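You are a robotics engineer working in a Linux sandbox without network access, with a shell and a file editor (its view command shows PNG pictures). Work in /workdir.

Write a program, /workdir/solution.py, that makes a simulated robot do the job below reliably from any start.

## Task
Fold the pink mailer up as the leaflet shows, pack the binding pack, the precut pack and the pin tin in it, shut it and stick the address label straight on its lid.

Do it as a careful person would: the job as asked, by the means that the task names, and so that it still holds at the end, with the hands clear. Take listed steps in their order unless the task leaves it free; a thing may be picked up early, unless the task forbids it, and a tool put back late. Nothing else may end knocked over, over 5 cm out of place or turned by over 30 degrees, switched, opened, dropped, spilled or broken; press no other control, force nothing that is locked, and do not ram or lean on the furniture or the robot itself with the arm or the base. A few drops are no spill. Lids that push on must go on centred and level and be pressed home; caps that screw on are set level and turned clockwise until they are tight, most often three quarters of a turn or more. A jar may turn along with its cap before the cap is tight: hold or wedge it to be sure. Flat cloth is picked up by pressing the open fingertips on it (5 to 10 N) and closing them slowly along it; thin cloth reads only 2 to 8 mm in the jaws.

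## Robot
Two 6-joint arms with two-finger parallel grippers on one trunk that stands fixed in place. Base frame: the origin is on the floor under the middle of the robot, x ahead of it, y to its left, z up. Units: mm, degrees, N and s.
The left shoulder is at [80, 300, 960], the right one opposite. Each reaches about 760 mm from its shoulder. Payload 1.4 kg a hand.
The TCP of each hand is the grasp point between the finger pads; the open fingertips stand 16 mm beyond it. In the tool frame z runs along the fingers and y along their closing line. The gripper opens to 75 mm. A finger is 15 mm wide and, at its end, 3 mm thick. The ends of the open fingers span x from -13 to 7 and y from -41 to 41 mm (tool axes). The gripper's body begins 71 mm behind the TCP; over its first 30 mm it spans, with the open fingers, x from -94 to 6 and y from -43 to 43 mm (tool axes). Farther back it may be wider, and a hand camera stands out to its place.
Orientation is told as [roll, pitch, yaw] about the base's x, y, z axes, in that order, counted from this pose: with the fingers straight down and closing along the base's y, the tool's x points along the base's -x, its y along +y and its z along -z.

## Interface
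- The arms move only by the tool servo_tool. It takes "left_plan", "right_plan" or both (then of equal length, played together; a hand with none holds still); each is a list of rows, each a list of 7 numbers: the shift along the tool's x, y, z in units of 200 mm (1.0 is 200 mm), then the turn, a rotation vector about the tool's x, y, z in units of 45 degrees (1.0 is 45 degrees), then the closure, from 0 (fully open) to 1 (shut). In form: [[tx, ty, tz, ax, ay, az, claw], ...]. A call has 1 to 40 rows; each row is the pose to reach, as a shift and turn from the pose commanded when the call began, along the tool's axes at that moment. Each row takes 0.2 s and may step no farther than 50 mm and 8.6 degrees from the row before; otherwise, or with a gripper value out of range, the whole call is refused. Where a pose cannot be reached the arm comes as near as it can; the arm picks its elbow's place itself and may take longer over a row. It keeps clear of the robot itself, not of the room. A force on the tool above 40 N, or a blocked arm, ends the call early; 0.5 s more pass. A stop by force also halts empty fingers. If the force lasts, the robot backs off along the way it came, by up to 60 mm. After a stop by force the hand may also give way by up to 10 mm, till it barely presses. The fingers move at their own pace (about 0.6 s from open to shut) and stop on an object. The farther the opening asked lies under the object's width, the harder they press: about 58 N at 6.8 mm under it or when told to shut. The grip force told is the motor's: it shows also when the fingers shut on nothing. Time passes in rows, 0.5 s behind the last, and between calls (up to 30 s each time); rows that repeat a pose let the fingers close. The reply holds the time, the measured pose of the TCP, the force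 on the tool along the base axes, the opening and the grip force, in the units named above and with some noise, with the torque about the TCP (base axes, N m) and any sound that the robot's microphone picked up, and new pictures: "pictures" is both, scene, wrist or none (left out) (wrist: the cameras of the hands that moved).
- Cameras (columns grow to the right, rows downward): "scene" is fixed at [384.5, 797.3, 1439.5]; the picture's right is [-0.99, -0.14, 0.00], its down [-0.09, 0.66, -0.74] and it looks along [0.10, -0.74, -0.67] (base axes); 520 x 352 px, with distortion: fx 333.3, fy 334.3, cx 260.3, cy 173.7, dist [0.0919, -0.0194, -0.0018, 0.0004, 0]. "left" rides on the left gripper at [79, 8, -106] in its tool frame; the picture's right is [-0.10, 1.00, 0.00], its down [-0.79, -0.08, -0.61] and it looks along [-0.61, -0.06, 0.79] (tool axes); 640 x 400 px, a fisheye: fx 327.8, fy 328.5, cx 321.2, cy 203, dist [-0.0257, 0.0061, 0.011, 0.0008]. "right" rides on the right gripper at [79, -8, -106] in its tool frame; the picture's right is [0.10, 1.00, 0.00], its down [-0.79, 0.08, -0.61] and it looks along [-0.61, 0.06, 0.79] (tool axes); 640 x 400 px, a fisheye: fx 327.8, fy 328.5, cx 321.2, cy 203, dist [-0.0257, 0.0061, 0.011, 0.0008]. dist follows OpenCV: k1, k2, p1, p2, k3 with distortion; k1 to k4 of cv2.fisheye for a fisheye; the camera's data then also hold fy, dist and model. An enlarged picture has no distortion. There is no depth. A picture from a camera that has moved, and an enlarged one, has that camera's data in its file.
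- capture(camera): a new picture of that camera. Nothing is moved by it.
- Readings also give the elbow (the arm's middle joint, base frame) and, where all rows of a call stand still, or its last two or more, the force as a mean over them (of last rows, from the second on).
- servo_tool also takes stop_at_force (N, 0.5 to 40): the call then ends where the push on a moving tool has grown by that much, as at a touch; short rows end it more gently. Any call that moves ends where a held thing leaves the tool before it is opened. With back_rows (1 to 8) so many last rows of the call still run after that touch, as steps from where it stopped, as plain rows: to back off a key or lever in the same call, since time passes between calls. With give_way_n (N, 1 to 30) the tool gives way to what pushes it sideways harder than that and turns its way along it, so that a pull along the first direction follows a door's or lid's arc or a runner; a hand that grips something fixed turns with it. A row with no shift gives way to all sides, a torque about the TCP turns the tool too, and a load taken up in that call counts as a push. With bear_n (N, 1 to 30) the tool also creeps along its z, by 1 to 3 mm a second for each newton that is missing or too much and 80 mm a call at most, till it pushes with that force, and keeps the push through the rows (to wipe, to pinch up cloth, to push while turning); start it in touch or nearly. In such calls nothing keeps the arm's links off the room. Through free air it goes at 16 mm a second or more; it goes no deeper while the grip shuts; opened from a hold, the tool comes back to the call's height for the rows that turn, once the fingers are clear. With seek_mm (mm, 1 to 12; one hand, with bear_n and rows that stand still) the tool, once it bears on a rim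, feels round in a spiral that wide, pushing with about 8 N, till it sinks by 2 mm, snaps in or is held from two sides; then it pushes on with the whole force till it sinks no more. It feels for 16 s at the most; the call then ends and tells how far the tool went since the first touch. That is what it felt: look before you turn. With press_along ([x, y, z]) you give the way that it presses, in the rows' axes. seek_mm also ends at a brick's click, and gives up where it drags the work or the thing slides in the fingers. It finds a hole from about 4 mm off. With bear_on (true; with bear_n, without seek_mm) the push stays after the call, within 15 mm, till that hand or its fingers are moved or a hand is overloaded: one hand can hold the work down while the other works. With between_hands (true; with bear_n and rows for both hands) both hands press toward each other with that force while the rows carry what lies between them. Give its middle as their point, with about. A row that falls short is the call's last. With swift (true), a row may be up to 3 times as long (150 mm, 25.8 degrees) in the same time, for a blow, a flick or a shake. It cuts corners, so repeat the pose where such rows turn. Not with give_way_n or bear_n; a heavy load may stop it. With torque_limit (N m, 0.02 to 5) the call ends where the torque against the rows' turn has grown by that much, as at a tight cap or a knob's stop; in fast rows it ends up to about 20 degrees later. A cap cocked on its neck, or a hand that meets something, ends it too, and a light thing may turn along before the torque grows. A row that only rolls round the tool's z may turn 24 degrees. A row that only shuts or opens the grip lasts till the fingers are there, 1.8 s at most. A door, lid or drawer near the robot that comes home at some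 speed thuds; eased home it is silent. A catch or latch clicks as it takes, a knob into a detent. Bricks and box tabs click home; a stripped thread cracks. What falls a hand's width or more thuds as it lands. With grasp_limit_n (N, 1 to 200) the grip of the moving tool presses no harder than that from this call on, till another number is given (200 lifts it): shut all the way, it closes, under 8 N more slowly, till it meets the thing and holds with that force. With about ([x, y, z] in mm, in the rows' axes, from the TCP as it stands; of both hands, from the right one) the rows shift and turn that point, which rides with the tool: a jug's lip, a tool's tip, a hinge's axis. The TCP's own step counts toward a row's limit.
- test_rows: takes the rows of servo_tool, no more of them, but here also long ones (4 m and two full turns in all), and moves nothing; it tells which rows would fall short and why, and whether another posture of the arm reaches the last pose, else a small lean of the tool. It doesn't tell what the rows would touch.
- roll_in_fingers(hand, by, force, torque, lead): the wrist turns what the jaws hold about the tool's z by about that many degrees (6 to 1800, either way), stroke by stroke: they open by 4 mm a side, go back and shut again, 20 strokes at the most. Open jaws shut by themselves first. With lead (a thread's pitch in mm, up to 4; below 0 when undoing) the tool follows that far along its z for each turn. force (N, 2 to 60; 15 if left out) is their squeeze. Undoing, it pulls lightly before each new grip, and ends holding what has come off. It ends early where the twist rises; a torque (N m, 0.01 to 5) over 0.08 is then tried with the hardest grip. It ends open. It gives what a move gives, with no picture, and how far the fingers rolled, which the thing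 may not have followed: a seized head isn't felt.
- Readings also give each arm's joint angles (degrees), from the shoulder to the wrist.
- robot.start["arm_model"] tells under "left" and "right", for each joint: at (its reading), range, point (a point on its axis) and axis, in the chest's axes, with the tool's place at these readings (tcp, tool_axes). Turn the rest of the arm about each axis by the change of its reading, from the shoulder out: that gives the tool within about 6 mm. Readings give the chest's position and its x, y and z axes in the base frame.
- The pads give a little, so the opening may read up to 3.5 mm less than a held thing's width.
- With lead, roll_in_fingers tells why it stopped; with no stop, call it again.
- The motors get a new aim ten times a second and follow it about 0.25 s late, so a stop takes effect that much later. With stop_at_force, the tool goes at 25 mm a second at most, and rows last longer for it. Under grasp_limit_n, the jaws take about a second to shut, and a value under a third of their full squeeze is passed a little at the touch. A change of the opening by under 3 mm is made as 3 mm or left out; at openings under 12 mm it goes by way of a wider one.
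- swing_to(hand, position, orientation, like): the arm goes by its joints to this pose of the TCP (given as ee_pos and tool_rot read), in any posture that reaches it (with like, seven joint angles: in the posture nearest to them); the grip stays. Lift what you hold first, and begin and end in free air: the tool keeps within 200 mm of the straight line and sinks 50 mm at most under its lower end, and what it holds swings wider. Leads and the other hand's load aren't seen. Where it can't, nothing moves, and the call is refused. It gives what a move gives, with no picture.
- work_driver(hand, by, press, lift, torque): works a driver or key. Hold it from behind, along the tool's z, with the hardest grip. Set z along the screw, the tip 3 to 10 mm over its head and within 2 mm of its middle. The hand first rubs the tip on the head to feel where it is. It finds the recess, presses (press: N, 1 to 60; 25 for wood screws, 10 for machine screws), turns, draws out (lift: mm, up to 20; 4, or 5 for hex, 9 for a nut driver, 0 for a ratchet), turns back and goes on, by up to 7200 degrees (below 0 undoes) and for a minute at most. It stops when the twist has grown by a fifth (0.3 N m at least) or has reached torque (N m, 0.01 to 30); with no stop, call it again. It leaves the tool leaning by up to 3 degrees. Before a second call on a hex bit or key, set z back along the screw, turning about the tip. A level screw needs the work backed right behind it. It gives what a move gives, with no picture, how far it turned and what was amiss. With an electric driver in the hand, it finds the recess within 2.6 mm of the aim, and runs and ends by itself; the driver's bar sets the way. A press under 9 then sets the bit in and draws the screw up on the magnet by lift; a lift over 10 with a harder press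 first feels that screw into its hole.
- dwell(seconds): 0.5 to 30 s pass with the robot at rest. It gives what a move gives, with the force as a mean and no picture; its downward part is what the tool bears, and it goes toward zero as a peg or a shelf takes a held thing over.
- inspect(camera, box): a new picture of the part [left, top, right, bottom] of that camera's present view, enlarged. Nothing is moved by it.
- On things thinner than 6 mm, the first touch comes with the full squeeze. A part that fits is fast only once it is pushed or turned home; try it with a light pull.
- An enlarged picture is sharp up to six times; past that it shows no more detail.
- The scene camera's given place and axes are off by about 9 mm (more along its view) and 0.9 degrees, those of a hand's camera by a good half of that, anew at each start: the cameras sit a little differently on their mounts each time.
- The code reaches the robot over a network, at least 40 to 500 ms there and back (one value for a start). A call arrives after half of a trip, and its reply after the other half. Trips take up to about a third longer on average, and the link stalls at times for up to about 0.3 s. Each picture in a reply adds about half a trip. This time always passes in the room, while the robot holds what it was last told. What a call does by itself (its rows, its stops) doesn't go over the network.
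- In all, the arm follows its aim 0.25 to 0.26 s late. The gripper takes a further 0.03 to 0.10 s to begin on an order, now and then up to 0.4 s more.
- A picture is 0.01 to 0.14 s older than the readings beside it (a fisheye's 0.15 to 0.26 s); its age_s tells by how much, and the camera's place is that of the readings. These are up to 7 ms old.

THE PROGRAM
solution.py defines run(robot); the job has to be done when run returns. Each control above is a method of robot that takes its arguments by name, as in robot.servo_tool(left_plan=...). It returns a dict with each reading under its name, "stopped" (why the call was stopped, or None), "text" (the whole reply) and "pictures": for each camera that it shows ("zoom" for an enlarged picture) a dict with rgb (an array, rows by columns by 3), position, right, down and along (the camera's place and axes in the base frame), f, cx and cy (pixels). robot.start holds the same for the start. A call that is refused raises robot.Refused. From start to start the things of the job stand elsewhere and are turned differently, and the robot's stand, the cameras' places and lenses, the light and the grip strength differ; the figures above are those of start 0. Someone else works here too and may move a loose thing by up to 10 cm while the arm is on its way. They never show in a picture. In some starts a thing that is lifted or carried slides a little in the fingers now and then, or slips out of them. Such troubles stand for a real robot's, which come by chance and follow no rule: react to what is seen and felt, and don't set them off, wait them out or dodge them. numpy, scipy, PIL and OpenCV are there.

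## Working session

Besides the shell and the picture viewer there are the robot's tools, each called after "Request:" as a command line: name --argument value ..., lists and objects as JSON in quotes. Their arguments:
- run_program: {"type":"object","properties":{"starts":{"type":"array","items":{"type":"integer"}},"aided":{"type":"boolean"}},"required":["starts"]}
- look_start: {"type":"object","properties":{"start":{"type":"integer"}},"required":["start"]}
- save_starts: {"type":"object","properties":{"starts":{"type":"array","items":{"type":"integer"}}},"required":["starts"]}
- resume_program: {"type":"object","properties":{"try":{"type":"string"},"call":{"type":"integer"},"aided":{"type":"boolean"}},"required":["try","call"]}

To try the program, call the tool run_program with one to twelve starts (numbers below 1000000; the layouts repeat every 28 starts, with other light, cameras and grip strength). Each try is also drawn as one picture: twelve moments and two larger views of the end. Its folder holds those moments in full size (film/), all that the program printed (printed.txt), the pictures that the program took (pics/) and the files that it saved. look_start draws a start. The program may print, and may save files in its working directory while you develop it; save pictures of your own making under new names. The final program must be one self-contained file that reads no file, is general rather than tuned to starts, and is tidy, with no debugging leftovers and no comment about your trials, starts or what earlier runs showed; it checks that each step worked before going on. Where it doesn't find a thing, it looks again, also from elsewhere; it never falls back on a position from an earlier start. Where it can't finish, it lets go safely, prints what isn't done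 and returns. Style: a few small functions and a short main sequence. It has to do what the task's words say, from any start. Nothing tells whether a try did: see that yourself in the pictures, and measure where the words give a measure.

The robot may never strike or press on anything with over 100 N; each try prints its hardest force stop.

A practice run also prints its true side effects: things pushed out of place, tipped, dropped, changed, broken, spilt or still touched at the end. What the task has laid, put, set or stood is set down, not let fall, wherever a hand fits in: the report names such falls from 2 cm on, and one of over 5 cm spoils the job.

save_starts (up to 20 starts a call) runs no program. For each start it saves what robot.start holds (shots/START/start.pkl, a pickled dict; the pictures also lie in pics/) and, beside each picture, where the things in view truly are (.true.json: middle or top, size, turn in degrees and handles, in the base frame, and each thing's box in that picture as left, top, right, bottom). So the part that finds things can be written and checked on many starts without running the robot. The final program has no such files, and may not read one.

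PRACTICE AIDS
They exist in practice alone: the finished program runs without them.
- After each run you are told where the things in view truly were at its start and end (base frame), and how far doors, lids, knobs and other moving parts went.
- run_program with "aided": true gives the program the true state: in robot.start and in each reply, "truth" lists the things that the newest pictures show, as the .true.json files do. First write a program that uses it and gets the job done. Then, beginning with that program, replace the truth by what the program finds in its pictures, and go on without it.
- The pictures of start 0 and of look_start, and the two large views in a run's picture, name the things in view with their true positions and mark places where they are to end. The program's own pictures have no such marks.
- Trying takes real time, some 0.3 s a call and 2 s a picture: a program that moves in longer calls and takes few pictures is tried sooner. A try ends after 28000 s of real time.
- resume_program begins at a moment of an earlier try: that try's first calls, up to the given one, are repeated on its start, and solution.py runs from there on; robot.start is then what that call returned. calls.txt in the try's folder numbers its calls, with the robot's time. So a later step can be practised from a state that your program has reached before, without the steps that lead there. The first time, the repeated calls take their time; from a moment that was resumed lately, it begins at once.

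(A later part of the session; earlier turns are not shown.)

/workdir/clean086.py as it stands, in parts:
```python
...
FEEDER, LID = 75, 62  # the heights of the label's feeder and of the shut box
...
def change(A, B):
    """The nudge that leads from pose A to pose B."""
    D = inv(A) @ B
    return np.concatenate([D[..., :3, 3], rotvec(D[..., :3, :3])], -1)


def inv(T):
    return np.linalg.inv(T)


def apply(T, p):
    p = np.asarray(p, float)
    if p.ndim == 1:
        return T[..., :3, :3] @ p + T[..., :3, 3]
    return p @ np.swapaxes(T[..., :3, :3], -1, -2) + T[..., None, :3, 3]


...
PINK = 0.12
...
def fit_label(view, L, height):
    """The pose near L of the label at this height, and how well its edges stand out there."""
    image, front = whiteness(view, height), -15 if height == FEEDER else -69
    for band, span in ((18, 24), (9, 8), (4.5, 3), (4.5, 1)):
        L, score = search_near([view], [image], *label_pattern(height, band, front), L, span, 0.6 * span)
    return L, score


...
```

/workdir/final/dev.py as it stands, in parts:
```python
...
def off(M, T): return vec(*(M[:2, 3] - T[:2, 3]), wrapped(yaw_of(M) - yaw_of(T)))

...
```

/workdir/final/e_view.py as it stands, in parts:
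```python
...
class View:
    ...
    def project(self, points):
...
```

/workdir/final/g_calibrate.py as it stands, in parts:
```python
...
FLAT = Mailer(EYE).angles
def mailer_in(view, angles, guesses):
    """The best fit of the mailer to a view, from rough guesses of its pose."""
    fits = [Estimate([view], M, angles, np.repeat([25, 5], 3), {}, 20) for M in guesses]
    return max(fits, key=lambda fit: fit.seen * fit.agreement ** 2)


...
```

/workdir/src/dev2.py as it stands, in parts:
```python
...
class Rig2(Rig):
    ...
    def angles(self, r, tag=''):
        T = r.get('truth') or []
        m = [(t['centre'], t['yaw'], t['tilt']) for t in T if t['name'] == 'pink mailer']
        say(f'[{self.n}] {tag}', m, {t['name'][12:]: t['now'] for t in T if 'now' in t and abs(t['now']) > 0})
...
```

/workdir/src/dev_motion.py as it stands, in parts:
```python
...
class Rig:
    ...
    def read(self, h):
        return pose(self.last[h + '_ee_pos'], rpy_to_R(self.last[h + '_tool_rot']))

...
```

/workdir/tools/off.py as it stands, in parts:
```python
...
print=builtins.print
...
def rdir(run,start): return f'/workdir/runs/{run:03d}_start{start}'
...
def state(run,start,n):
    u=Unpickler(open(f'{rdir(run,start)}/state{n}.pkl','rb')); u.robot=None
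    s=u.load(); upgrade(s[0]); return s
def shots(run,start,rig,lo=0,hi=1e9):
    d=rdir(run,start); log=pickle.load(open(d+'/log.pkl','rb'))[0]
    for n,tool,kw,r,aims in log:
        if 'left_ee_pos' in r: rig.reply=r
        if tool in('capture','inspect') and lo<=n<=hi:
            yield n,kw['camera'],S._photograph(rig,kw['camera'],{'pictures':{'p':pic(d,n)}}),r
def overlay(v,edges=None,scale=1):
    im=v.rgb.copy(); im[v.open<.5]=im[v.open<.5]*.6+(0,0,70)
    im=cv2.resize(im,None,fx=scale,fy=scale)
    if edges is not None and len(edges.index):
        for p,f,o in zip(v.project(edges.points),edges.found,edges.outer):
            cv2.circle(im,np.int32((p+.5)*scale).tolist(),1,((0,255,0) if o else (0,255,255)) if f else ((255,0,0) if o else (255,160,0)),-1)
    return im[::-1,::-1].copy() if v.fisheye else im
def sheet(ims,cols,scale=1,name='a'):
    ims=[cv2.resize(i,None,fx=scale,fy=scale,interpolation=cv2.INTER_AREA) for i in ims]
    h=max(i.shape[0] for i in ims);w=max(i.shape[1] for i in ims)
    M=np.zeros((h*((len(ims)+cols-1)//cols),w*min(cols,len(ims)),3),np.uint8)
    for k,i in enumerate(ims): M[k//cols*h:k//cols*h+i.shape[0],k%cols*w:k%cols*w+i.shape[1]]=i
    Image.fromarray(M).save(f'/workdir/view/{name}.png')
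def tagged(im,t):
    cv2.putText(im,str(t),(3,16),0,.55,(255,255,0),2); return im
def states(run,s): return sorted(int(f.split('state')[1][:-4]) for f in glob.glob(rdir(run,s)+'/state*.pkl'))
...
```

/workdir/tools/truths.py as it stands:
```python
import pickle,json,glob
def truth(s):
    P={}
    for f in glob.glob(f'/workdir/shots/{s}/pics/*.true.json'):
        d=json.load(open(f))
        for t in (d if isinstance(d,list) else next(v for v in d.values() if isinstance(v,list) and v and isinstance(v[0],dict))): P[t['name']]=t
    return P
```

View /workdir/view/a.png

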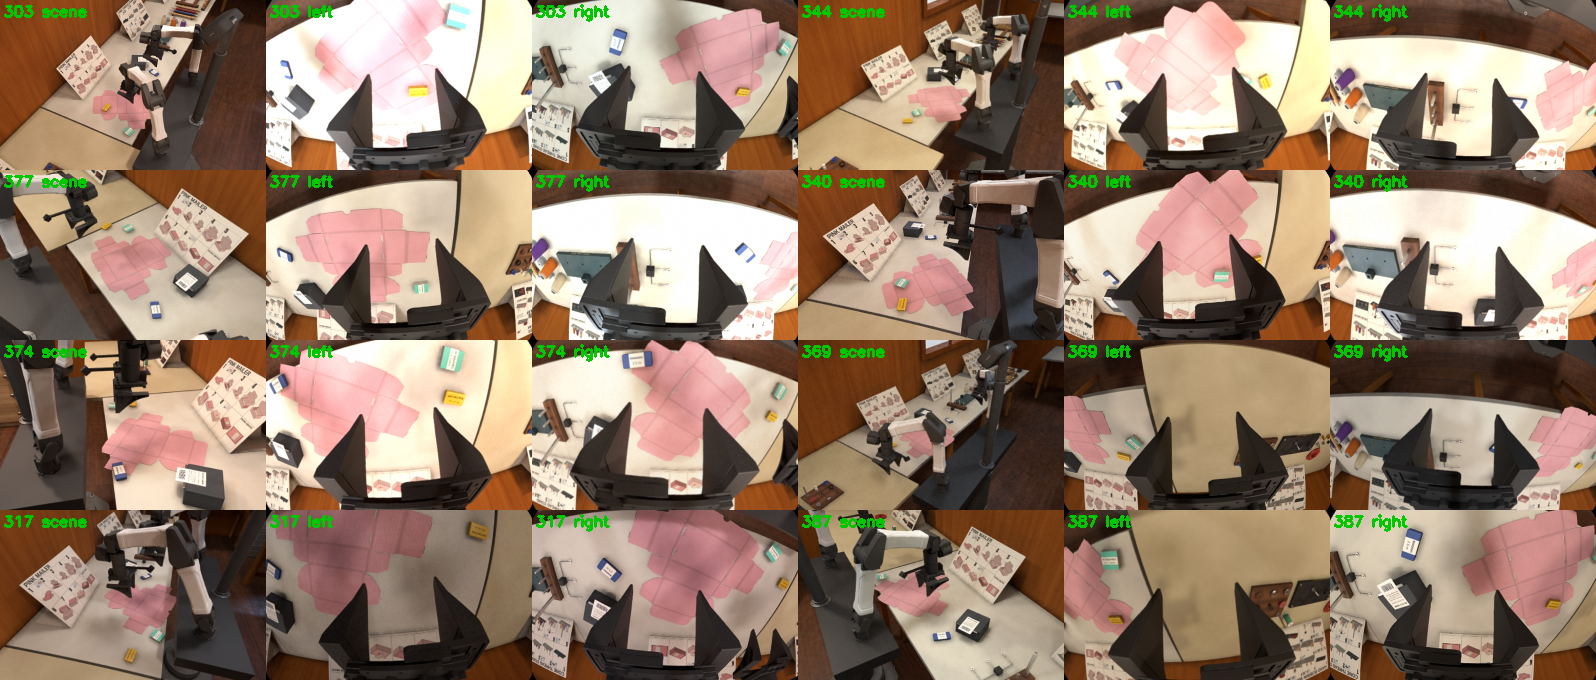

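Request:
run_program --starts '[157,303,344,377,340,374,369,317]' --aided true

```text
start 157: the program ran to its end; ended at 2129 s after 1072 calls; force stops 0; side effects: none; picture: runs/094_start157/film.png
truly, at the start (base frame, mm): pink mailer middle [456.0, 154.0, 741.0], turned -102.0 degrees; binding pack middle [488.0, -304.0, 748.0], turned 107.0 degrees; pink mailer inside top [460.0, 153.0, 742.0], turned -102.0 degrees; precut pack middle [680.0, 253.0, 750.0], turned -51.0 degrees; pin tin middle [621.0, 365.0, 748.0], turned 104.0 degrees; address label middle [702.0, -219.0, 815.0], turned -57.0 degrees; pink mailer right inner wall middle [415.0, -32.0, 741.0], turned to 0.0 degrees (shut 90.0, open 0.0); pink mailer right wall top middle [422.0, 0.0, 741.0], turned to 0.0 degrees (shut 90.0, open 0.0); pink mailer right front ear middle [345.0, 59.0, 741.0], turned to -0.0 degrees (shut 90.0, open 0.0); pink mailer right outer wall middle [429.0, 32.0, 741.0], turned to -0.0 degrees (shut 90.0, open 0.0); pink mailer right back ear middle [517.0, 21.0, 741.0], turned to 0.0 degrees (shut 90.0, open 0.0); pink mailer front wall middle [369.0, 173.0, 741.0], turned to 0.0 degrees (shut 90.0, open 0.0); pink mailer left front ear middle [395.0, 287.0, 741.0], turned to -0.0 degrees (shut 90.0, open 0.0); pink mailer right lid wing middle [608.0, 10.0, 741.0], turned to 0.0 degrees (shut 90.0, open 0.0); pink mailer back wall middle [543.0, 135.0, 741.0], turned to -0.0 degrees (shut 90.0, open 0.0); pink mailer left inner wall middle [497.0, 340.0, 741.0], turned to 0.0 degrees (shut 90.0, open 0.0)
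truly, at the end (base frame, mm): address label middle [447.0, -81.0, 802.0], turned -75.0 degrees
truly, parts that move: pink mailer right inner wall turns from 90 (shut) to 0 (open) degrees: 0 at the start, 0 to 100.5 on the way, 91.8 at the end; pink mailer right wall top turns from 90 (shut) to 0 (open) degrees: 0 at the start, 0 to 104 on the way, 87.5 at the end; pink mailer right front ear turns from 90 (shut) to 0 (open) degrees: -0 at the start, -0.2 to 150.2 on the way, 89.5 at the end; pink mailer right outer wall turns from 90 (shut) to 0 (open) degrees: -0 at the start, -0 to 90.4 on the way, 89.6 at the end; pink mailer right back ear turns from 90 (shut) to 0 (open) degrees: 0 at the start, -80.7 to 142.3 on the way, 89.5 at the end; pink mailer front wall turns from 90 (shut) to 0 (open) degrees: 0 at the start, 0 to 136.8 on the way, 89.3 at the end; pink mailer left front ear turns from 90 (shut) to 0 (open) degrees: -0 at the start, -0.6 to 148.9 on the way, 90.1 at the end; pink mailer right lid wing turns from 90 (shut) to 0 (open) degrees: 0 at the start, 0 to 148.9 on the way, 89.1 at the end

start 303: the program ran to its end; ended at 3766 s after 1900 calls; force stops 0; side effects: swap box left side is still touched; swap box left inner is still touched; picture: runs/094_start303/film.png
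truly, at the start (base frame, mm): pink mailer middle [380.0, -40.0, 741.0], turned -61.0 degrees; binding pack middle [382.0, -390.0, 748.0], turned -20.0 degrees; pink mailer inside top [384.0, -38.0, 742.0], turned -61.0 degrees; precut pack middle [306.0, 197.0, 750.0], turned 76.0 degrees; pin tin middle [533.0, 89.0, 750.0], turned -92.0 degrees; address label middle [494.0, -436.0, 815.0], turned -64.0 degrees; pink mailer left outer wall middle [319.0, 68.0, 741.0], turned to -0.0 degrees (shut 90.0, open 0.0); pink mailer left wall top middle [303.0, 97.0, 741.0], turned to -0.0 degrees (shut 90.0, open 0.0); pink mailer left inner wall middle [287.0, 126.0, 741.0], turned to -0.0 degrees (shut 90.0, open 0.0); pink mailer left back ear middle [400.0, 105.0, 741.0], turned to 0.0 degrees (shut 90.0, open 0.0); pink mailer left front ear middle [246.0, 18.0, 741.0], turned to -0.0 degrees (shut 90.0, open 0.0); pink mailer back wall middle [458.0, 4.0, 741.0], turned to -0.0 degrees (shut 90.0, open 0.0); pink mailer front wall middle [303.0, -84.0, 741.0], turned to -0.0 degrees (shut 90.0, open 0.0); pink mailer left lid wing middle [484.0, 142.0, 741.0], turned to 0.0 degrees (shut 90.0, open 0.0); pink mailer right front ear middle [361.0, -185.0, 741.0], turned to -0.0 degrees (shut 90.0, open 0.0); pink mailer lid middle [535.0, 47.0, 741.0], turned to -0.0 degrees (shut 90.0, open 0.0)
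truly, at the end (base frame, mm): pink mailer middle [438.0, -11.0, 753.0], turned -103.0 degrees; binding pack middle [348.0, -436.0, 748.0], turned 1.0 degrees; pink mailer inside top [442.0, -12.0, 754.0], turned -103.0 degrees; precut pack middle [480.0, 367.0, 748.0], turned 149.0 degrees; pin tin middle [596.0, 348.0, 748.0], turned -58.0 degrees; address label middle [494.0, -436.0, 815.0], turned -64.0 degrees; pink mailer left front ear middle [426.0, 88.0, 771.0], turned to 89.5 degrees (shut 90.0, open 0.0); pink mailer left inner wall middle [458.0, 79.0, 774.0], turned to 91.0 degrees (shut 90.0, open 0.0); pink mailer left outer wall middle [459.0, 83.0, 773.0], turned to 89.6 degrees (shut 90.0, open 0.0); pink mailer left wall top middle [458.0, 85.0, 804.0], turned to 89.4 degrees (shut 90.0, open 0.0); pink mailer left back ear middle [491.0, 74.0, 774.0], turned to 89.5 degrees (shut 90.0, open 0.0); pink mailer right inner wall middle [395.0, -195.0, 778.0], turned to 1.2 degrees (shut 90.0, open 0.0); pink mailer front wall middle [380.0, 6.0, 783.0], turned to 88.9 degrees (shut 90.0, open 0.0); pink mailer right wall top middle [403.0, -163.0, 773.0], turned to 1.2 degrees (shut 90.0, open 0.0); pink mailer back wall middle [496.0, -20.0, 785.0], turned to 87.4 degrees (shut 90.0, open 0.0); pink mailer right outer wall middle [410.0, -131.0, 769.0], turned to 0.6 degrees (shut 90.0, open 0.0)
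truly, parts that move: pink mailer left outer wall turns from 90 (shut) to 0 (open) degrees: -0 at the start, -7.8 to 90.4 on the way, 89.6 at the end; pink mailer left wall top turns from 90 (shut) to 0 (open) degrees: -0 at the start, -13.3 to 103.4 on the way, 89.4 at the end; pink mailer left inner wall turns from 90 (shut) to 0 (open) degrees: -0 at the start, -13.6 to 107.8 on the way, 91 at the end; pink mailer left back ear turns from 90 (shut) to 0 (open) degrees: 0 at the start, -77.8 to 141.2 on the way, 89.5 at the end; pink mailer left front ear turns from 90 (shut) to 0 (open) degrees: -0 at the start, -1.8 to 149.6 on the way, 89.5 at the end; pink mailer back wall turns from 90 (shut) to 0 (open) degrees: -0 at the start, -0.8 to 130.4 on the way, 87.4 at the end; pink mailer front wall turns from 90 (shut) to 0 (open) degrees: -0 at the start, -0 to 138.1 on the way, 88.9 at the end; pink mailer left lid wing turns from 90 (shut) to 0 (open) degrees: 0 at the start, 0 to 0.3 on the way, 0.2 at the end

start 344: the program ran to its end; ended at 2163 s after 1028 calls; force stops 0; side effects: none; picture: runs/094_start344/film.png
truly, at the start (base frame, mm): pink mailer middle [487.0, 9.0, 741.0], turned 42.0 degrees; binding pack middle [484.0, -242.0, 748.0], turned 89.0 degrees; pink mailer inside top [484.0, 12.0, 742.0], turned 42.0 degrees; precut pack middle [506.0, 271.0, 748.0], turned -34.0 degrees; pin tin middle [510.0, 362.0, 748.0], turned 30.0 degrees; address label middle [612.0, -223.0, 815.0], turned -60.0 degrees; pink mailer tuck flap middle [311.0, 205.0, 741.0], turned to -0.0 degrees (shut 90.0, open 0.0); pink mailer lid middle [368.0, 142.0, 741.0], turned to -0.0 degrees (shut 90.0, open 0.0); pink mailer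 left lid wing middle [286.0, 70.0, 741.0], turned to 0.0 degrees (shut 90.0, open 0.0); cone pin middle [460.0, -525.0, 784.0], turned -90.0 degrees; pink mailer back wall middle [427.0, 76.0, 741.0], turned to -0.0 degrees (shut 90.0, open 0.0); pink mailer left back ear middle [341.0, -3.0, 741.0], turned to 0.0 degrees (shut 90.0, open 0.0); cone pin middle [505.0, -525.0, 784.0], turned -90.0 degrees; pink mailer right lid wing middle [447.0, 215.0, 741.0], turned to 0.0 degrees (shut 90.0, open 0.0); pink mailer right back ear middle [515.0, 153.0, 741.0], turned to 0.0 degrees (shut 90.0, open 0.0); cone pin middle [550.0, -525.0, 784.0], turned -90.0 degrees
truly, at the end (base frame, mm): address label middle [431.0, -40.0, 802.0], turned -78.0 degrees; cone pin middle [460.0, -525.0, 784.0], turned -90.0 degrees
truly, parts that move: pink mailer tuck flap turns from 90 (shut) to 0 (open) degrees: -0 at the start, -0.2 to 123.4 on the way, 88.6 at the end; pink mailer lid turns from 90 (shut) to 0 (open) degrees: -0 at the start, -86.2 to 91.1 on the way, 91 at the end; pink mailer left lid wing turns from 90 (shut) to 0 (open) degrees: 0 at the start, 0 to 156.4 on the way, 93.1 at the end; pink mailer back wall turns from 90 (shut) to 0 (open) degrees: -0 at the start, -0.8 to 162.3 on the way, 91 at the end; pink mailer left back ear turns from 90 (shut) to 0 (open) degrees: 0 at the start, -80.7 to 141.9 on the way, 89.5 at the end; pink mailer right lid wing turns from 90 (shut) to 0 (open) degrees: 0 at the start, 0 to 152.3 on the way, 91.1 at the end; pink mailer right back ear turns from 90 (shut) to 0 (open) degrees: 0 at the start, -80.6 to 144.3 on the way, 89.5 at the end; pink mailer left inner wall turns from 90 (shut) to 0 (open) degrees: 0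 at the start, -11.7 to 108.3 on the way, 91.4 at the end

start 377: the program ran to its end; ended at 2037 s after 1053 calls; force stops 0; side effects: none; picture: runs/094_start377/film.png
truly, at the start (base frame, mm): pink mailer middle [466.0, 172.0, 741.0], turned -97.0 degrees; binding pack middle [446.0, -148.0, 748.0], turned -121.0 degrees; pink mailer inside top [470.0, 172.0, 742.0], turned -97.0 degrees; precut pack middle [662.0, 370.0, 748.0], turned 3.0 degrees; pin tin middle [565.0, 466.0, 748.0], turned -163.0 degrees; address label middle [631.0, -138.0, 815.0], turned -84.0 degrees; pink mailer left front ear middle [392.0, 298.0, 741.0], turned to -0.0 degrees (shut 90.0, open 0.0); cone pin middle [460.0, -525.0, 784.0], turned -90.0 degrees; pink mailer left outer wall middle [480.0, 296.0, 741.0], turned to -0.0 degrees (shut 90.0, open 0.0); pink mailer left wall top middle [484.0, 329.0, 741.0], turned to 0.0 degrees (shut 90.0, open 0.0); pink mailer front wall middle [377.0, 182.0, 741.0], turned to 0.0 degrees (shut 90.0, open 0.0); pink mailer left inner wall middle [488.0, 362.0, 741.0], turned to 0.0 degrees (shut 90.0, open 0.0); cone pin middle [505.0, -525.0, 784.0], turned -90.0 degrees; thread guide middle [535.0, -428.0, 753.0], turned -180.0 degrees; pink mailer left back ear middle [566.0, 278.0, 741.0], turned to 0.0 degrees (shut 90.0, open 0.0); cone pin middle [550.0, -525.0, 784.0], turned -90.0 degrees
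truly, at the end (base frame, mm): address label middle [422.0, -59.0, 802.0], turned -81.0 degrees
truly, parts that move: pink mailer left front ear turns from 90 (shut) to 0 (open) degrees: -0 at the start, -1 to 146 on the way, 89.5 at the end; pink mailer left outer wall turns from 90 (shut) to 0 (open) degrees: -0 at the start, -7.4 to 90.4 on the way, 89.6 at the end; pink mailer left wall top turns from 90 (shut) to 0 (open) degrees: 0 at the start, -10.7 to 103.5 on the way, 88.8 at the end; pink mailer front wall turns from 90 (shut) to 0 (open) degrees: 0 at the start, 0 to 137.6 on the way, 89.3 at the end; pink mailer left inner wall turns from 90 (shut) to 0 (open) degrees: 0 at the start, -11 to 108.2 on the way, 90.5 at the end; pink mailer left back ear turns from 90 (shut) to 0 (open) degrees: 0 at the start, -81.1 to 142.4 on the way, 89.5 at the end; pink mailer right front ear turns from 90 (shut) to 0 (open) degrees: -0 at the start, -1.1 to 146.8 on the way, 89.5 at the end; pink mailer right outer wall turns from 90 (shut) to 0 (open) degrees: -0 at the start, -0 to 90.4 on the way, 89.6 at the end

start 340: the program ran to its end; ended at 1914 s after 984 calls; force stops 0; side effects: none; picture: runs/094_start340/film.png
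truly, at the start (base frame, mm): pink mailer middle [437.0, 52.0, 741.0], turned -52.0 degrees; binding pack middle [590.0, -334.0, 748.0], turned -160.0 degrees; pink mailer inside top [440.0, 54.0, 742.0], turned -52.0 degrees; precut pack middle [613.0, 144.0, 750.0], turned -99.0 degrees; pin tin middle [562.0, 261.0, 750.0], turned 102.0 degrees; address label middle [694.0, -376.0, 815.0], turned -89.0 degrees; pink mailer left front ear middle [295.0, 89.0, 741.0], turned to -0.0 degrees (shut 90.0, open 0.0); pink mailer left outer wall middle [360.0, 149.0, 741.0], turned to 0.0 degrees (shut 90.0, open 0.0); pink mailer left wall top middle [339.0, 175.0, 741.0], turned to -0.0 degrees (shut 90.0, open 0.0); pink mailer front wall middle [367.0, -4.0, 741.0], turned to 0.0 degrees (shut 90.0, open 0.0); pink mailer left inner wall middle [319.0, 201.0, 741.0], turned to -0.0 degrees (shut 90.0, open 0.0); cone pin middle [460.0, -675.0, 784.0], turned -90.0 degrees; pink mailer left back ear middle [433.0, 198.0, 741.0], turned to 0.0 degrees (shut 90.0, open 0.0); cone pin middle [505.0, -675.0, 784.0], turned -90.0 degrees; pink mailer back wall middle [507.0, 107.0, 741.0], turned to -0.0 degrees (shut 90.0, open 0.0); thread guide middle [535.0, -578.0, 753.0], turned -180.0 degrees
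truly, at the end (base frame, mm): address label middle [424.0, -64.0, 802.0], turned -75.0 degrees
truly, parts that move: pink mailer left front ear turns from 90 (shut) to 0 (open) degrees: -0 at the start, -0.5 to 149.4 on the way, 90 at the end; pink mailer left outer wall turns from 90 (shut) to 0 (open) degrees: 0 at the start, -8.1 to 90.4 on the way, 89.6 at the end; pink mailer left wall top turns from 90 (shut) to 0 (open) degrees: -0 at the start, -12 to 102.7 on the way, 89 at the end; pink mailer front wall turns from 90 (shut) to 0 (open) degrees: 0 at the start, 0 to 136.5 on the way, 89.4 at the end; pink mailer left inner wall turns from 90 (shut) to 0 (open) degrees: -0 at the start, -12.3 to 105.2 on the way, 90.4 at the end; pink mailer left back ear turns from 90 (shut) to 0 (open) degrees: 0 at the start, -80.9 to 138.7 on the way, 89.5 at the end; pink mailer back wall turns from 90 (shut) to 0 (open) degrees: -0 at the start, -0.8 to 149.2 on the way, 90.9 at the end; pink mailer left lid wing turns from 90 (shut) to 0 (open) degrees: 0 at the start, 0 to 150.4 on the way, 89.8 at the end

start 374: the program ran to its end; ended at 1875 s after 1023 calls; force stops 0; side effects: none; picture: runs/094_start374/film.png
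truly, at the start (base frame, mm): pink mailer middle [383.0, -60.0, 741.0], turned -122.0 degrees; binding pack middle [276.0, -255.0, 750.0], turned 96.0 degrees; pink mailer inside top [387.0, -62.0, 742.0], turned -122.0 degrees; precut pack middle [306.0, 237.0, 748.0], turned -13.0 degrees; pin tin middle [412.0, 251.0, 748.0], turned 76.0 degrees; address label middle [492.0, -374.0, 815.0], turned -116.0 degrees; pink mailer left front ear middle [370.0, 86.0, 741.0], turned to -0.0 degrees (shut 90.0, open 0.0); pink mailer front wall middle [308.0, -13.0, 741.0], turned to 0.0 degrees (shut 90.0, open 0.0); pink mailer left outer wall middle [449.0, 46.0, 741.0], turned to -0.0 degrees (shut 90.0, open 0.0); pink mailer left wall top middle [466.0, 75.0, 741.0], turned to 0.0 degrees (shut 90.0, open 0.0); pink mailer right wall top middle [301.0, -194.0, 741.0], turned to -0.0 degrees (shut 90.0, open 0.0); pink mailer right outer wall middle [318.0, -166.0, 741.0], turned to -0.0 degrees (shut 90.0, open 0.0); pink mailer right inner wall middle [283.0, -222.0, 741.0], turned to -0.0 degrees (shut 90.0, open 0.0); pink mailer left inner wall middle [483.0, 102.0, 741.0], turned to 0.0 degrees (shut 90.0, open 0.0); pink mailer right front ear middle [247.0, -113.0, 741.0], turned to -0.0 degrees (shut 90.0, open 0.0); pink mailer right back ear middle [397.0, -205.0, 741.0], turned to 0.0 degrees (shut 90.0, open 0.0)
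truly, at the end (base frame, mm): pink mailer middle [440.0, -48.0, 741.0], turned -75.0 degrees; address label middle [438.0, -50.0, 802.0], turned -73.0 degrees; cone pin middle [410.0, -625.0, 784.0], turned -90.0 degrees; cone pin middle [455.0, -625.0, 784.0], turned -90.0 degrees
truly, parts that move: pink mailer left front ear turns from 90 (shut) to 0 (open) degrees: -0 at the start, -1.2 to 148.2 on the way, 89.5 at the end; pink mailer front wall turns from 90 (shut) to 0 (open) degrees: 0 at the start, 0 to 137.7 on the way, 89.4 at the end; pink mailer left outer wall turns from 90 (shut) to 0 (open) degrees: -0 at the start, -6.6 to 90.4 on the way, 89.6 at the end; pink mailer left wall top turns from 90 (shut) to 0 (open) degrees: 0 at the start, -10 to 101.7 on the way, 88.8 at the end; pink mailer right wall top turns from 90 (shut) to 0 (open) degrees: -0 at the start, -0 to 104.2 on the way, 87.9 at the end; pink mailer right outer wall turns from 90 (shut) to 0 (open) degrees: -0 at the start, -0 to 90.4 on the way, 89.6 at the end; pink mailer right inner wall turns from 90 (shut) to 0 (open) degrees: -0 at the start, -0 to 108.4 on the way, 91.4 at the end; pink mailer left inner wall turns from 90 (shut) to 0 (open) degrees: 0 at the start, -10.3 to 107.1 on the way, 90.6 at the end

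start 369: the program ran to its end; ended at 1822 s after 1019 calls; force stops 0; side effects: none; picture: runs/094_start369/film.png
truly, at the start (base frame, mm): pink mailer middle [442.0, -127.0, 741.0], turned -95.0 degrees; binding pack middle [499.0, -459.0, 748.0], turned 156.0 degrees; pink mailer inside top [446.0, -128.0, 742.0], turned -95.0 degrees; precut pack middle [550.0, 180.0, 748.0], turned -150.0 degrees; pin tin middle [643.0, 91.0, 748.0], turned 71.0 degrees; address label middle [668.0, -369.0, 815.0], turned -89.0 degrees; cone pin middle [510.0, -725.0, 784.0], turned -90.0 degrees; cone pin middle [555.0, -725.0, 784.0], turned -90.0 degrees; pink mailer right inner wall middle [425.0, -317.0, 741.0], turned to 0.0 degrees (shut 90.0, open 0.0); thread guide middle [585.0, -628.0, 753.0], turned -180.0 degrees; cone pin middle [600.0, -725.0, 784.0], turned -90.0 degrees; pink mailer right wall top middle [428.0, -284.0, 741.0], turned to 0.0 degrees (shut 90.0, open 0.0); pink mailer right front ear middle [344.0, -235.0, 741.0], turned to -0.0 degrees (shut 90.0, open 0.0); square mast middle [650.0, -725.0, 834.0], turned -90.0 degrees; pink mailer right outer wall middle [431.0, -251.0, 741.0], turned to -0.0 degrees (shut 90.0, open 0.0); pink mailer left inner wall middle [460.0, 63.0, 741.0], turned to 0.0 degrees (shut 90.0, open 0.0)
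truly, at the end (base frame, mm): address label middle [438.0, -37.0, 802.0], turned -83.0 degrees
truly, parts that move: pink mailer right inner wall turns from 90 (shut) to 0 (open) degrees: 0 at the start, 0 to 105.7 on the way, 91.6 at the end; pink mailer right wall top turns from 90 (shut) to 0 (open) degrees: 0 at the start, 0 to 104 on the way, 87.7 at the end; pink mailer right front ear turns from 90 (shut) to 0 (open) degrees: -0 at the start, -1.4 to 149.4 on the way, 89.5 at the end; pink mailer right outer wall turns from 90 (shut) to 0 (open) degrees: -0 at the start, -0 to 90.4 on the way, 89.6 at the end; pink mailer left inner wall turns from 90 (shut) to 0 (open) degrees: 0 at the start, -12.9 to 108.2 on the way, 91.4 at the end; pink mailer left wall top turns from 90 (shut) to 0 (open) degrees: 0 at the start, -12.5 to 103.2 on the way, 88 at the end; pink mailer left front ear turns from 90 (shut) to 0 (open) degrees: -0 at the start, -1.3 to 147.1 on the way, 89.5 at the end; pink mailer left outer wall turns from 90 (shut) to 0 (open) degrees: -0 at the start, -7.7 to 90.4 on the way, 89.6 at the end

start 317: the program ran to its end; ended at 1834 s after 1024 calls; force stops 0; side effects: none; picture: runs/094_start317/film.png
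truly, at the start (base frame, mm): pink mailer middle [302.0, 57.0, 741.0], turned -106.0 degrees; binding pack middle [380.0, -232.0, 748.0], turned -132.0 degrees; pink mailer inside top [306.0, 56.0, 742.0], turned -106.0 degrees; precut pack middle [236.0, 281.0, 748.0], turned 64.0 degrees; pin tin middle [336.0, 408.0, 748.0], turned -98.0 degrees; address label middle [502.0, -260.0, 815.0], turned -116.0 degrees; pink mailer left wall top middle [346.0, 209.0, 741.0], turned to 0.0 degrees (shut 90.0, open 0.0); pink mailer left outer wall middle [337.0, 177.0, 741.0], turned to -0.0 degrees (shut 90.0, open 0.0); pink mailer left inner wall middle [356.0, 240.0, 741.0], turned to 0.0 degrees (shut 90.0, open 0.0); pink mailer left back ear middle [419.0, 144.0, 741.0], turned to 0.0 degrees (shut 90.0, open 0.0); pink mailer left front ear middle [250.0, 194.0, 741.0], turned to -0.0 degrees (shut 90.0, open 0.0); pink mailer right outer wall middle [266.0, -62.0, 741.0], turned to -0.0 degrees (shut 90.0, open 0.0); pink mailer right wall top middle [257.0, -94.0, 741.0], turned to 0.0 degrees (shut 90.0, open 0.0); pink mailer left lid wing middle [504.0, 110.0, 741.0], turned to 0.0 degrees (shut 90.0, open 0.0); pink mailer right inner wall middle [248.0, -126.0, 741.0], turned to 0.0 degrees (shut 90.0, open 0.0); pink mailer right back ear middle [353.0, -80.0, 741.0], turned to 0.0 degrees (shut 90.0, open 0.0)
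truly, at the end (base frame, mm): address label middle [447.0, -68.0, 802.0], turned -79.0 degrees; cone pin middle [360.0, -525.0, 784.0], turned -90.0 degrees; cone pin middle [405.0, -525.0, 784.0], turned -90.0 degrees; cone pin middle [450.0, -525.0, 784.0], turned -90.0 degrees; thread guide middle [435.0, -428.0, 753.0], turned -180.0 degrees
truly, parts that move: pink mailer left wall top turns from 90 (shut) to 0 (open) degrees: 0 at the start, -12.6 to 103.6 on the way, 88.9 at the end; pink mailer left outer wall turns from 90 (shut) to 0 (open) degrees: -0 at the start, -7.4 to 90.4 on the way, 89.6 at the end; pink mailer left inner wall turns from 90 (shut) to 0 (open) degrees: 0 at the start, -13 to 108.3 on the way, 90.5 at the end; pink mailer left back ear turns from 90 (shut) to 0 (open) degrees: 0 at the start, -72.6 to 147 on the way, 89.5 at the end; pink mailer left front ear turns from 90 (shut) to 0 (open) degrees: -0 at the start, -0.5 to 150.4 on the way, 90.1 at the end; pink mailer right outer wall turns from 90 (shut) to 0 (open) degrees: -0 at the start, -0 to 90.4 on the way, 89.6 at the end; pink mailer right wall top turns from 90 (shut) to 0 (open) degrees: 0 at the start, 0 to 104.1 on the way, 88.1 at the end; pink mailer left lid wing turns from 90 (shut) to 0 (open) degrees: 0 at the start, 0 to 153.3 on the way, 91.8 at the end
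```

```bash
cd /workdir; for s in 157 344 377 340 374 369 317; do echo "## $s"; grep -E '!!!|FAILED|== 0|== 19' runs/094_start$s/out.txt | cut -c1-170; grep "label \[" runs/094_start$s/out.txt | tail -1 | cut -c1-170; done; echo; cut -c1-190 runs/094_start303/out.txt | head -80
```

```text
## 157
== 0 find the mailer done: call 160 t=304 cpu=9 mem=144
== 19 check lid and label done: call 1063 t=2118 cpu=63 mem=215
[1061] label [447.0, -81.0, 802.0] -75.0 tilt 2 in box [ 1.  -0.2 62. ] 1.0 off [-1.   5.6 -2.1] 0.77 gap 6.8
## 344
== 0 find the mailer done: call 109 t=246 cpu=7 mem=150
   [644] !!! stopped in row 19 (left hand): the held thing left the tool; the commanded pose is now the measured one ['stow:2059', 'approach:1677', 'travel:456', 'move:41
== 19 check lid and label done: call 1021 t=2154 cpu=56 mem=214
[1019] label [431.0, -40.0, 802.0] -78.0 tilt 2 in box [ 0.2  1.  62. ] 1.0 off [ 2.7 -9.8 -4. ] 0.53 gap 6.8
## 377
== 0 find the mailer done: call 107 t=211 cpu=7 mem=143
   [1008] !!! the label sits 1 mm off the middle and 5 degrees askew ['check_label:2326']
   [1027] !!! the label sits 0 mm off the middle and 5 degrees askew ['check_label:2326']
== 19 check lid and label done: call 1044 t=2026 cpu=46 mem=214
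[1042] label [422.0, -59.0, 802.0] -81.0 tilt 2 in box [ 2.  -0.3 62. ] -1.0 off [10.2  0.7 -4.2] 0.62 gap 36.7
## 340
== 0 find the mailer done: call 107 t=201 cpu=7 mem=149
== 19 check lid and label done: call 977 t=1906 cpu=57 mem=214
[975] label [424.0, -64.0, 802.0] -75.0 tilt 2 in box [-1.7 -2.7 62. ] 1.0 off [ 0.1 -6.3 -3.3] 0.82 gap 6.5
## 374
== 0 find the mailer done: call 109 t=203 cpu=7 mem=150
   [904] !!! the label is not between the fingers ['stick_label:2297', 'take_label:2250']
== 19 check lid and label done: call 1014 t=1866 cpu=45 mem=214
[1012] label [438.0, -50.0, 802.0] -73.0 tilt 2 in box [ 1.4 -2.4 62. ] 2.0 off [-6.7 -8.6 -4.9] 0.67 gap 6.9
## 369
== 0 find the mailer done: call 114 t=208 cpu=8 mem=148
== 19 check lid and label done: call 1012 t=1815 cpu=57 mem=214
[1010] label [438.0, -37.0, 802.0] -83.0 tilt 2 in box [-0.2 -2.  62. ] 0.0 off [13.8  1.6 -4. ] 0.69 gap 74.9
## 317
== 0 find the mailer done: call 108 t=191 cpu=7 mem=143
== 19 check lid and label done: call 1015 t=1825 cpu=62 mem=214
[1013] label [447.0, -68.0, 802.0] -79.0 tilt 2 in box [ 3.6 -2.7 62. ] 1.0 off [-14.6   4.4  -3.1] 0.58 gap 6.7

   [621] !!! the hands could not be calibrated on the blank ['calibrate:1015']
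   [1249] !!! the hands could not be calibrated on the blank ['calibrate:1015']
== 0 find the mailer done: call 1461 t=2907 cpu=72 mem=187
[1497] label [494.0, -436.0, 815.0] -64.0 tilt 0 in box [401.6 -92.3  75. ] -3.0 off [11.  -6.  -0.8] 0.85 gap 74.9
[264.   0.] 268 [('front', [450, -60, 13], 1.1), ('regrip', [408, 32, -50], 1.3), ('back', [405, 10, -62], 1.3), ('left', [450, 50, -72], 2.6), ('right', [450, -20, -104], 1.4), ('packing', 
== 1 find the packs done: call 1499 t=2991 cpu=84 mem=246
[1519] put binding pack right [ 360 -440    0] true [348.0, -436.0, 748.0] 0 in box [ 330.8 -220.     8. ]
== 2 move the binding pack aside done: call 1521 t=3034 cpu=84 mem=246
[1541] put precut pack left [500 360  59] true [480.0, 367.0, 748.0] 0 in box [-307.5  284.8    8. ]
== 3 move the precut pack aside done: call 1543 t=3072 cpu=86 mem=246
[1564] put pin tin left [620 340 -59] true [596.0, 348.0, 748.0] 0 in box [-234.6  377.     8. ]
== 4 move the pin tin aside done: call 1566 t=3104 cpu=87 mem=246
[1567] look 153/0.87 true [380 -40 741 -61   0] off [12.6 -5.  -0.3] 
[1568] look 154/0.89 true [380 -40 741 -61   0] off [12.7 -5.  -0.3] 
   drag [-52.5  27.5 -74.3] ease [1.15, -13.14] over [1.15, -13.14]
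[1587] look 206/0.98 true [418 -58 741 -17   0] off [12.3 -4.2 -0.8] 
   drag [-19.7   2.3 -30.8] ease [1.15, -4.44] over [1.15, -4.44]
[1602] look 207/0.90 true [440 -58 741   9   0] off [12.5 -4.8 -0.4] 
[1614] look 458/0.93 true [440 -58 741   9   0] off [10.9 -4.7 -0.5] 
[1628] tip 229/0.81 seen [-5.7 -3.3 26.8 -4.3  1.3 -1.6] true [-16.7   3.3  24.7  -4.8   1.1  -0.9] front z 38 (36) true [434 -62 766   7   5] off [16.9 -0.7  1.5] lo=-8(0) lt=-13(0) li=-14(
[1642] look 320/0.74 true [435 -50 741   9   0] off [12.6 -4.7 -0.6] front=23(11)
[1662] peek fold_front true [435 -50 741   9   0] off [12.6 -4.7 -0.6] front=138(45)
[1670] look 421/0.93 true [435 -48 741   9   0] off [12.4 -6.4 -0.7] front=82
== 5 raise the front wall done: call 1672 t=3309 cpu=92 mem=246
[1677] look 438/0.95 true [435 -48 741   9   0] off [12.4 -5.9 -0.7] front=82
[1692] look 410/0.93 true [397  40 741 -49   0] off [13.2 -4.3 -0.5] front=82
[1699] look 249/0.93 true [394  24 741 -60   0] off [14.1 -6.9 -0.5] 
[1706] hang [-11.4 -10.2  -1.3  -0.2  -0.2   0.6] true [397  17 782 -60  16] off [11.1  0.1 -0.5] front=82(87) rt=9(0) ri=5(0)
[1741] peek fold_back true [388  16 741 -61   0] off [20.1  1.1  0.5] lbe=-38(0) back=130(45) lid=-72(-20) rbe=-38(0)
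[1751] look 174/0.82 true [388  16 741 -61   0] off [14.5 -5.4 -0.8] lbe=-44(-25) lid=-40 rbe=-44(-21)
== 6 raise the back wall done: call 1751 t=3449 cpu=95 mem=246
[1756] look 224/0.77 true [437  57 741 -71   0] off [13.8 -7.2 -0.6] lbe=-44(-49) lid=-40 rbe=-44(-23)
[1771] peek push_ear true [437  57 741 -71   0] off [13.8 -7.2 -0.6] lbe=-44(-49) lfe=149(45) lid=-40 rbe=-44(-23)
[1776] look 390/0.88 true [437  57 741 -71   0] off [13.6 -7.1 -0.9] lbe=-44(-48) lfe=90(94) lid=-40 rbe=-44(-26)
[1794] peek push_ear true [437  57 741 -71   0] off [13.6 -7.1 -0.9] lbe=141(45) lfe=90(94) back=84(91) lid=-41 rbe=-44(-26)
[1799] look 334/0.85 true [437  57 741 -71   0] off [14.8 -6.3 -0.8] lbe=84 back=84 lid=-41 rbe=-44(-30)
[1806] peek fold_side true [440  57 741 -71   0] off [11.8 -6.3 -0.8] lo=21(0) lt=10(0) li=9(0) lbe=84 back=84 lid=-41 rbe=-44(-30)
[1827] peek fold_side true [440  57 741 -71   0] off [11.8 -6.3 -0.8] lo=90(52) lt=103(45) li=59(45) lbe=90(86) back=86 lid=-41 rbe=-44(-30)
   [1830] *** {'heard': 'click, click'}
[1835] look 317/0.88 true [440  58 741 -71   0] off [14.7 -5.7 -0.8] lid=-41 rbe=-44
== 7 build the left wall done: call 1835 t=3614 cpu=99 mem=246
[1840] look 312/0.80 true [440  58 741 -71   0] off [14.2 -5.9 -1. ] lid=-41 rbe=-44
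[1853] look 136/0.86 true [ 438  -11  741 -103    0] off [12.3 -5.4 -0.3] lid=-42 rbe=-44
[1868] peek push_ear true [ 438  -11  741 -103    0] off [12.3 -5.4 -0.3] rfe=148(45) lid=-42 rbe=-41
[1873] look 310/0.85 true [ 438  -11  741 -103    0] off [12.6 -6.5 -0.3] rfe=88(93) lid=-42 rbe=-41
[1891] peek push_ear true [ 438  -11  741 -103    0] off [12.6 -6.5 -0.3] rfe=88(93) lid=-42 rbe=146(45)
[1896] look 260/0.78 true [ 438  -11  741 -103    0] off [14.5 -6.9 -0.4] lid=-42
== FAILED in build the right wall at call 1901: RuntimeError('too many calls') ['attempt:2362', 'build_side:1987', 'fold_side:1950', 'get_under_side:1916', 'move:418', 'move:520', 'dev_play:
```

```bash
cd /workdir && for d in runs/077_* runs/072_*; do grep "label \[" $d/out.txt | tail -1 | sed 's/.*in box//' | cut -c1-70; done | paste - - ; cat > /tmp/c8.py <<'E'
import sys,glob,os,json
sys.path.insert(0,'/tmp/dev'); import solution
exec(open('/workdir/tools/off.py').read())
rig=state(94,303,states(94,303)[0])[0]; ims=[]; print(rig.tints)
for n,c,v,r in shots(94,303,rig,0,200):
    if c!='left': continue
    e=mailer_in(v,FLAT,[rig.box.M]); print(n,e.seen,round(e.agreement,2),end=' | ')
    if len(ims)<24: ims+=[tagged(overlay(v,e.edges[0]),n),np.uint8(np.dstack([v.pink>PINK]*3)*255)[::-1,::-1].copy()]
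sheet(ims,6,.42)
E
cd /tmp; python3 c8.py
```

```text
 [ 4.8 -1.5 62. ] 0.0 off [-5.3 -5.  -3. ] 0.90 gap 6.9	 [ 2.9 -0.6 62. ] 0.0 off [12.  -5.9  0.7] 0.87 gap 6.5
 [ -62.3 -256.1   75. ] -102.0 off [ 3.7 -1.3 -0.2] 0.90 gap 75.1	 [ 3.4 -2.8 62. ] 1.0 off [-5.5 -5.8  1.3] 0.78 gap 6.5
 [ 5.6  1.5 62. ] 0.0 off [-11.4  -4.2  -2.4] 0.86 gap 7.0	 [-1.8 -4.8 62. ] 1.0 off [-6.5 -0.1 -3.1] 0.87 gap 6.8
 [-1.1 -5.9 62. ] 1.0 off [ 3.3  9.4 -0.5] 0.91 gap 6.5	 [ 1.  -0.2 62. ] 0.0 off [11.8  7.9  2.3] 0.89 gap 6.5
 [ 4.9 -0.8 62. ] 0.0 off [-14.2 -17.5 -12.7] 0.01 gap 75.2	 [ 4.4  0.9 62. ] 1.0 off [ -5.1 -11.4  -4.5] 0.84 gap 6.8
 [ 3.1  0.4 62. ] -1.0 off [ 4.2  4.1 -0.4] 0.92 gap 74.6	 [ 3.4  1.2 62. ] 0.0 off [ 1.1  8.1 -2. ] 0.85 gap 6.8
 [ 2.3  1.6 62. ] 0.0 off [-12.3  -8.5  -3.7] 0.86 gap 6.7	 [ 2.1  0.6 62. ] 1.0 off [-8.1  0.1 -1.8] 0.91 gap 6.4
 [-0. -0. 62.] 1.0 off [ 3.5 15.8  0.2] 0.85 gap 6.7	 [ 1.  -0.3 62. ] 1.0 off [ -0.6 -15.1  -2.7] 0.90 gap 6.8
 [ 2.1  0.6 62. ] 1.0 off [-3.2 -0.6  1.3] 0.83 gap 6.7	 [ 3.2 -3.8 62. ] 0.0 off [-1.4  3.3 -1.3] 0.88 gap 6.6
 [160.7 429.8  75. ] 62.0 off [16.3 19.   1.8] 0.80 gap 75.0	 [ 2.5 -2.6 62. ] 1.0 off [-2.8 -1.7  0.3] 0.87 gap 6.8
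 [  50.8 -127.3  112. ] 20.0 off [ 15.7 -61.7   7.8] 0.37 gap 75.2	 [ 0.7 -6.3 62. ] 0.0 off [-3.8  6.4 -2.4] 0.86 gap 6.6
 [ 4.7 -1.9 62. ] 1.0 off [-9.9  3.4 -0.8] 0.90 gap 6.4	 [ 2.6 -2.5 62. ] 0.0 off [-16.3   6.3  -1.2] 0.86 gap 6.8
{'scene': array([1.15, 1.  , 0.88]), 'left': array([1.02, 1.  , 0.97]), 'right': array([1.03, 1.  , 0.92])}
10 133 0.6 | 14 167 0.75 | 18 106 0.48 | 22 49 0.26 | 26 117 0.52 | 30 98 0.42 | 34 70 0.32 | 38 117 0.47 | 42 41 0.21 | 46 67 0.26 | 50 25 0.1 | 55 113 0.45 | 61 166 0.74 | 65 104 0.49 | 69 78 0.39 | 73 38 0.19 | 77 53 0.2 | 81 141 0.55 | 85 121 0.63 | 90 109 0.56 | 94 19 0.09 | 98 36 0.16 | 102 184 0.83 | 106 101 0.53 | 112 108 0.46 | 116 22 0.11 | 120 91 0.4 | 124 41 0.2 | 128 106 0.39 | 132 76 0.39 | 137 26 0.13 | 141 90 0.5 | 145 167 0.81 | 149 105 0.46 | 153 63 0.29 | 157 48 0.23 | 
```

View /workdir/view/a.png

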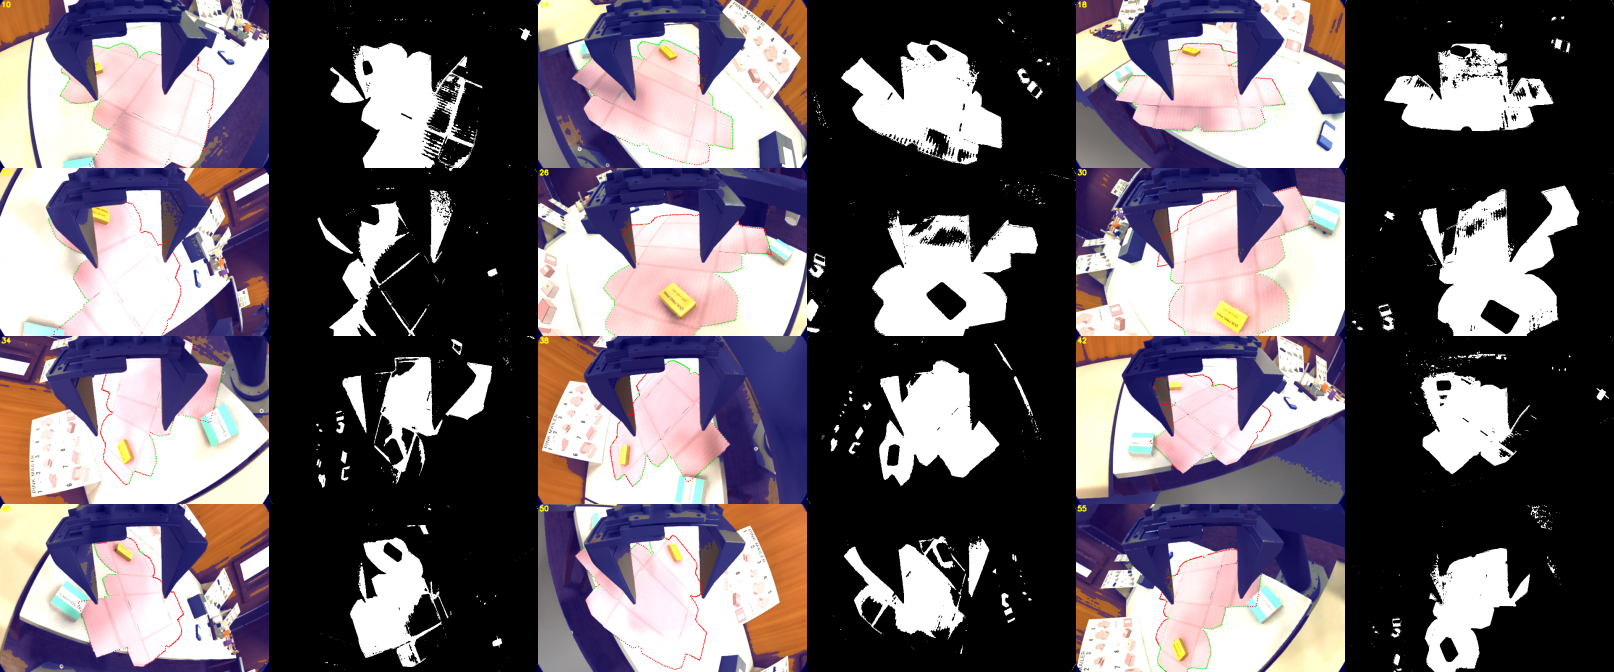

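```bash
cd /workdir && grep -n "OVER_LID\|^LID\|LID," final/[a-z]_*.py | head; cat > /tmp/c9.py <<'E'
import sys,glob,os,json
sys.path.insert(0,'/tmp/dev'); import solution
exec(open('/workdir/tools/off.py').read())
ims=[]
for s in (157,344,377,340,374,369,317):
    ns=states(94,s); rig,_,_,tr,_=state(94,s,ns[-1])
    n,c,v,r=[x for x in shots(94,s,rig,ns[-2],ns[-1]) if x[1]=='left'][-1]
    M=rig.box.M
    L,sc=fit_label(v,M,LID)
    def draw(v,L,e):
        im=overlay(v,e,2)[::-1,::-1].copy(); q=v.project(apply(L,np.array([(-30,-45,LID),(30,-45,LID),(30,45,LID),(-30,45,LID)])))
        cv2.polylines(im,[np.int32((q+.5)*2)],True,(0,0,255),1); x,y=np.int32(q.mean(0)*2)
        return im[max(y-210,0):y+110,max(x-200,0):x+200][::-1,::-1].copy()
    ims.append(tagged(draw(v,L,None),s))
    e=mailer_in(v,rig.box.angles,[M])
    T=v.T.copy(); v.T=M@inv(e.M)@v.T
    L2,sc2=fit_label(v,M,LID); v.T=T
    ims.append(draw(v,e.M@inv(M)@L2,e.edges[0]))
    true=[l for l in open(rdir(94,s)+'/out.txt') if 'label [' in l][-1].split('in box')[1].split('off')[0]
    print(s,'true',true,'now',change(M,L)[[0,1,5]],round(sc,2),'| box',change(M,e.M),e.seen,round(e.agreement,2),'new',change(M,L2)[[0,1,5]],round(sc2,2),{k:round(rig.box.angles[k]) for k in rig.box.free})
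sheet(ims,4)
E
cd /tmp; python3 c9.py
```

```text
final/i_poses.py:157:OVER_LID = backed(label_press(0, 25), 130)
final/n_label.py:95:    approach(rig.left, OVER_LID, 75)
final/n_label.py:121:    approach(left, OVER_LID, 75)
157 true  [ 1.  -0.2 62. ] 1.0  now [ 3.36 -1.62 -2.6 ] 0.77 | box [ 1.29 -1.44 -0.33  0.74  0.17  0.13] 94 0.8 new [ 2.52  0.34 -1.2 ] 0.77 {'lid': 90, 'tuck': 90, 'left wing': 94, 'right wing': 90}
344 true  [ 0.2  1.  62. ] 1.0  now [ 3.36 -1.98 -2.4 ] 0.53 | box [ 1.66  0.59  0.42  0.72 -0.16  0.12] 116 0.94 new [ 1.73 -1.67 -2.6 ] 0.52 {'lid': 89, 'tuck': 90, 'left wing': 93, 'right wing': 92}
377 true  [ 2.  -0.3 62. ] -1.0  now [-0.11 -0.66 -5.  ] 0.62 | box [ 0.39 -0.35 -1.81  0.97  0.44  0.19] 129 0.84 new [ 2.24 -0.73 -3.2 ] 0.76 {'lid': 91, 'tuck': 90, 'left wing': 93, 'right wing': 90}
340 true  [-1.7 -2.7 62. ] 1.0  now [ 0.02 -2.75 -1.8 ] 0.82 | box [ 1.55 -0.88 -1.28  0.55  0.08 -0.01] 97 0.95 new [ 0.43 -2.5  -0.6 ] 0.83 {'lid': 89, 'tuck': 86, 'left wing': 91, 'right wing': 91}
374 true  [ 1.4 -2.4 62. ] 2.0  now [ 2.42 -2.67 -2.  ] 0.67 | box [ 0.19 -0.2   0.12  0.48  0.04 -0.08] 114 0.97 new [ 2.18 -2.27 -1.  ] 0.69 {'lid': 91, 'tuck': 90, 'left wing': 93, 'right wing': 91}
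369 true  [-0.2 -2.  62. ] 0.0  now [-3.43 -0.59 -4.  ] 0.69 | box [ 1.95  0.45 -3.58  0.88  0.15 -0.01] 90 0.62 new [ 1.   -2.81 -1.8 ] 0.8 {'lid': 91, 'tuck': 90, 'left wing': 89, 'right wing': 93}
317 true  [ 3.6 -2.7 62. ] 1.0  now [ 5.09 -1.72 -3.6 ] 0.58 | box [0.56 1.06 0.04 1.21 0.03 0.41] 68 0.62 new [ 4.37 -1.91 -1.8 ] 0.65 {'lid': 89, 'tuck': 90, 'left wing': 93, 'right wing': 89}
```

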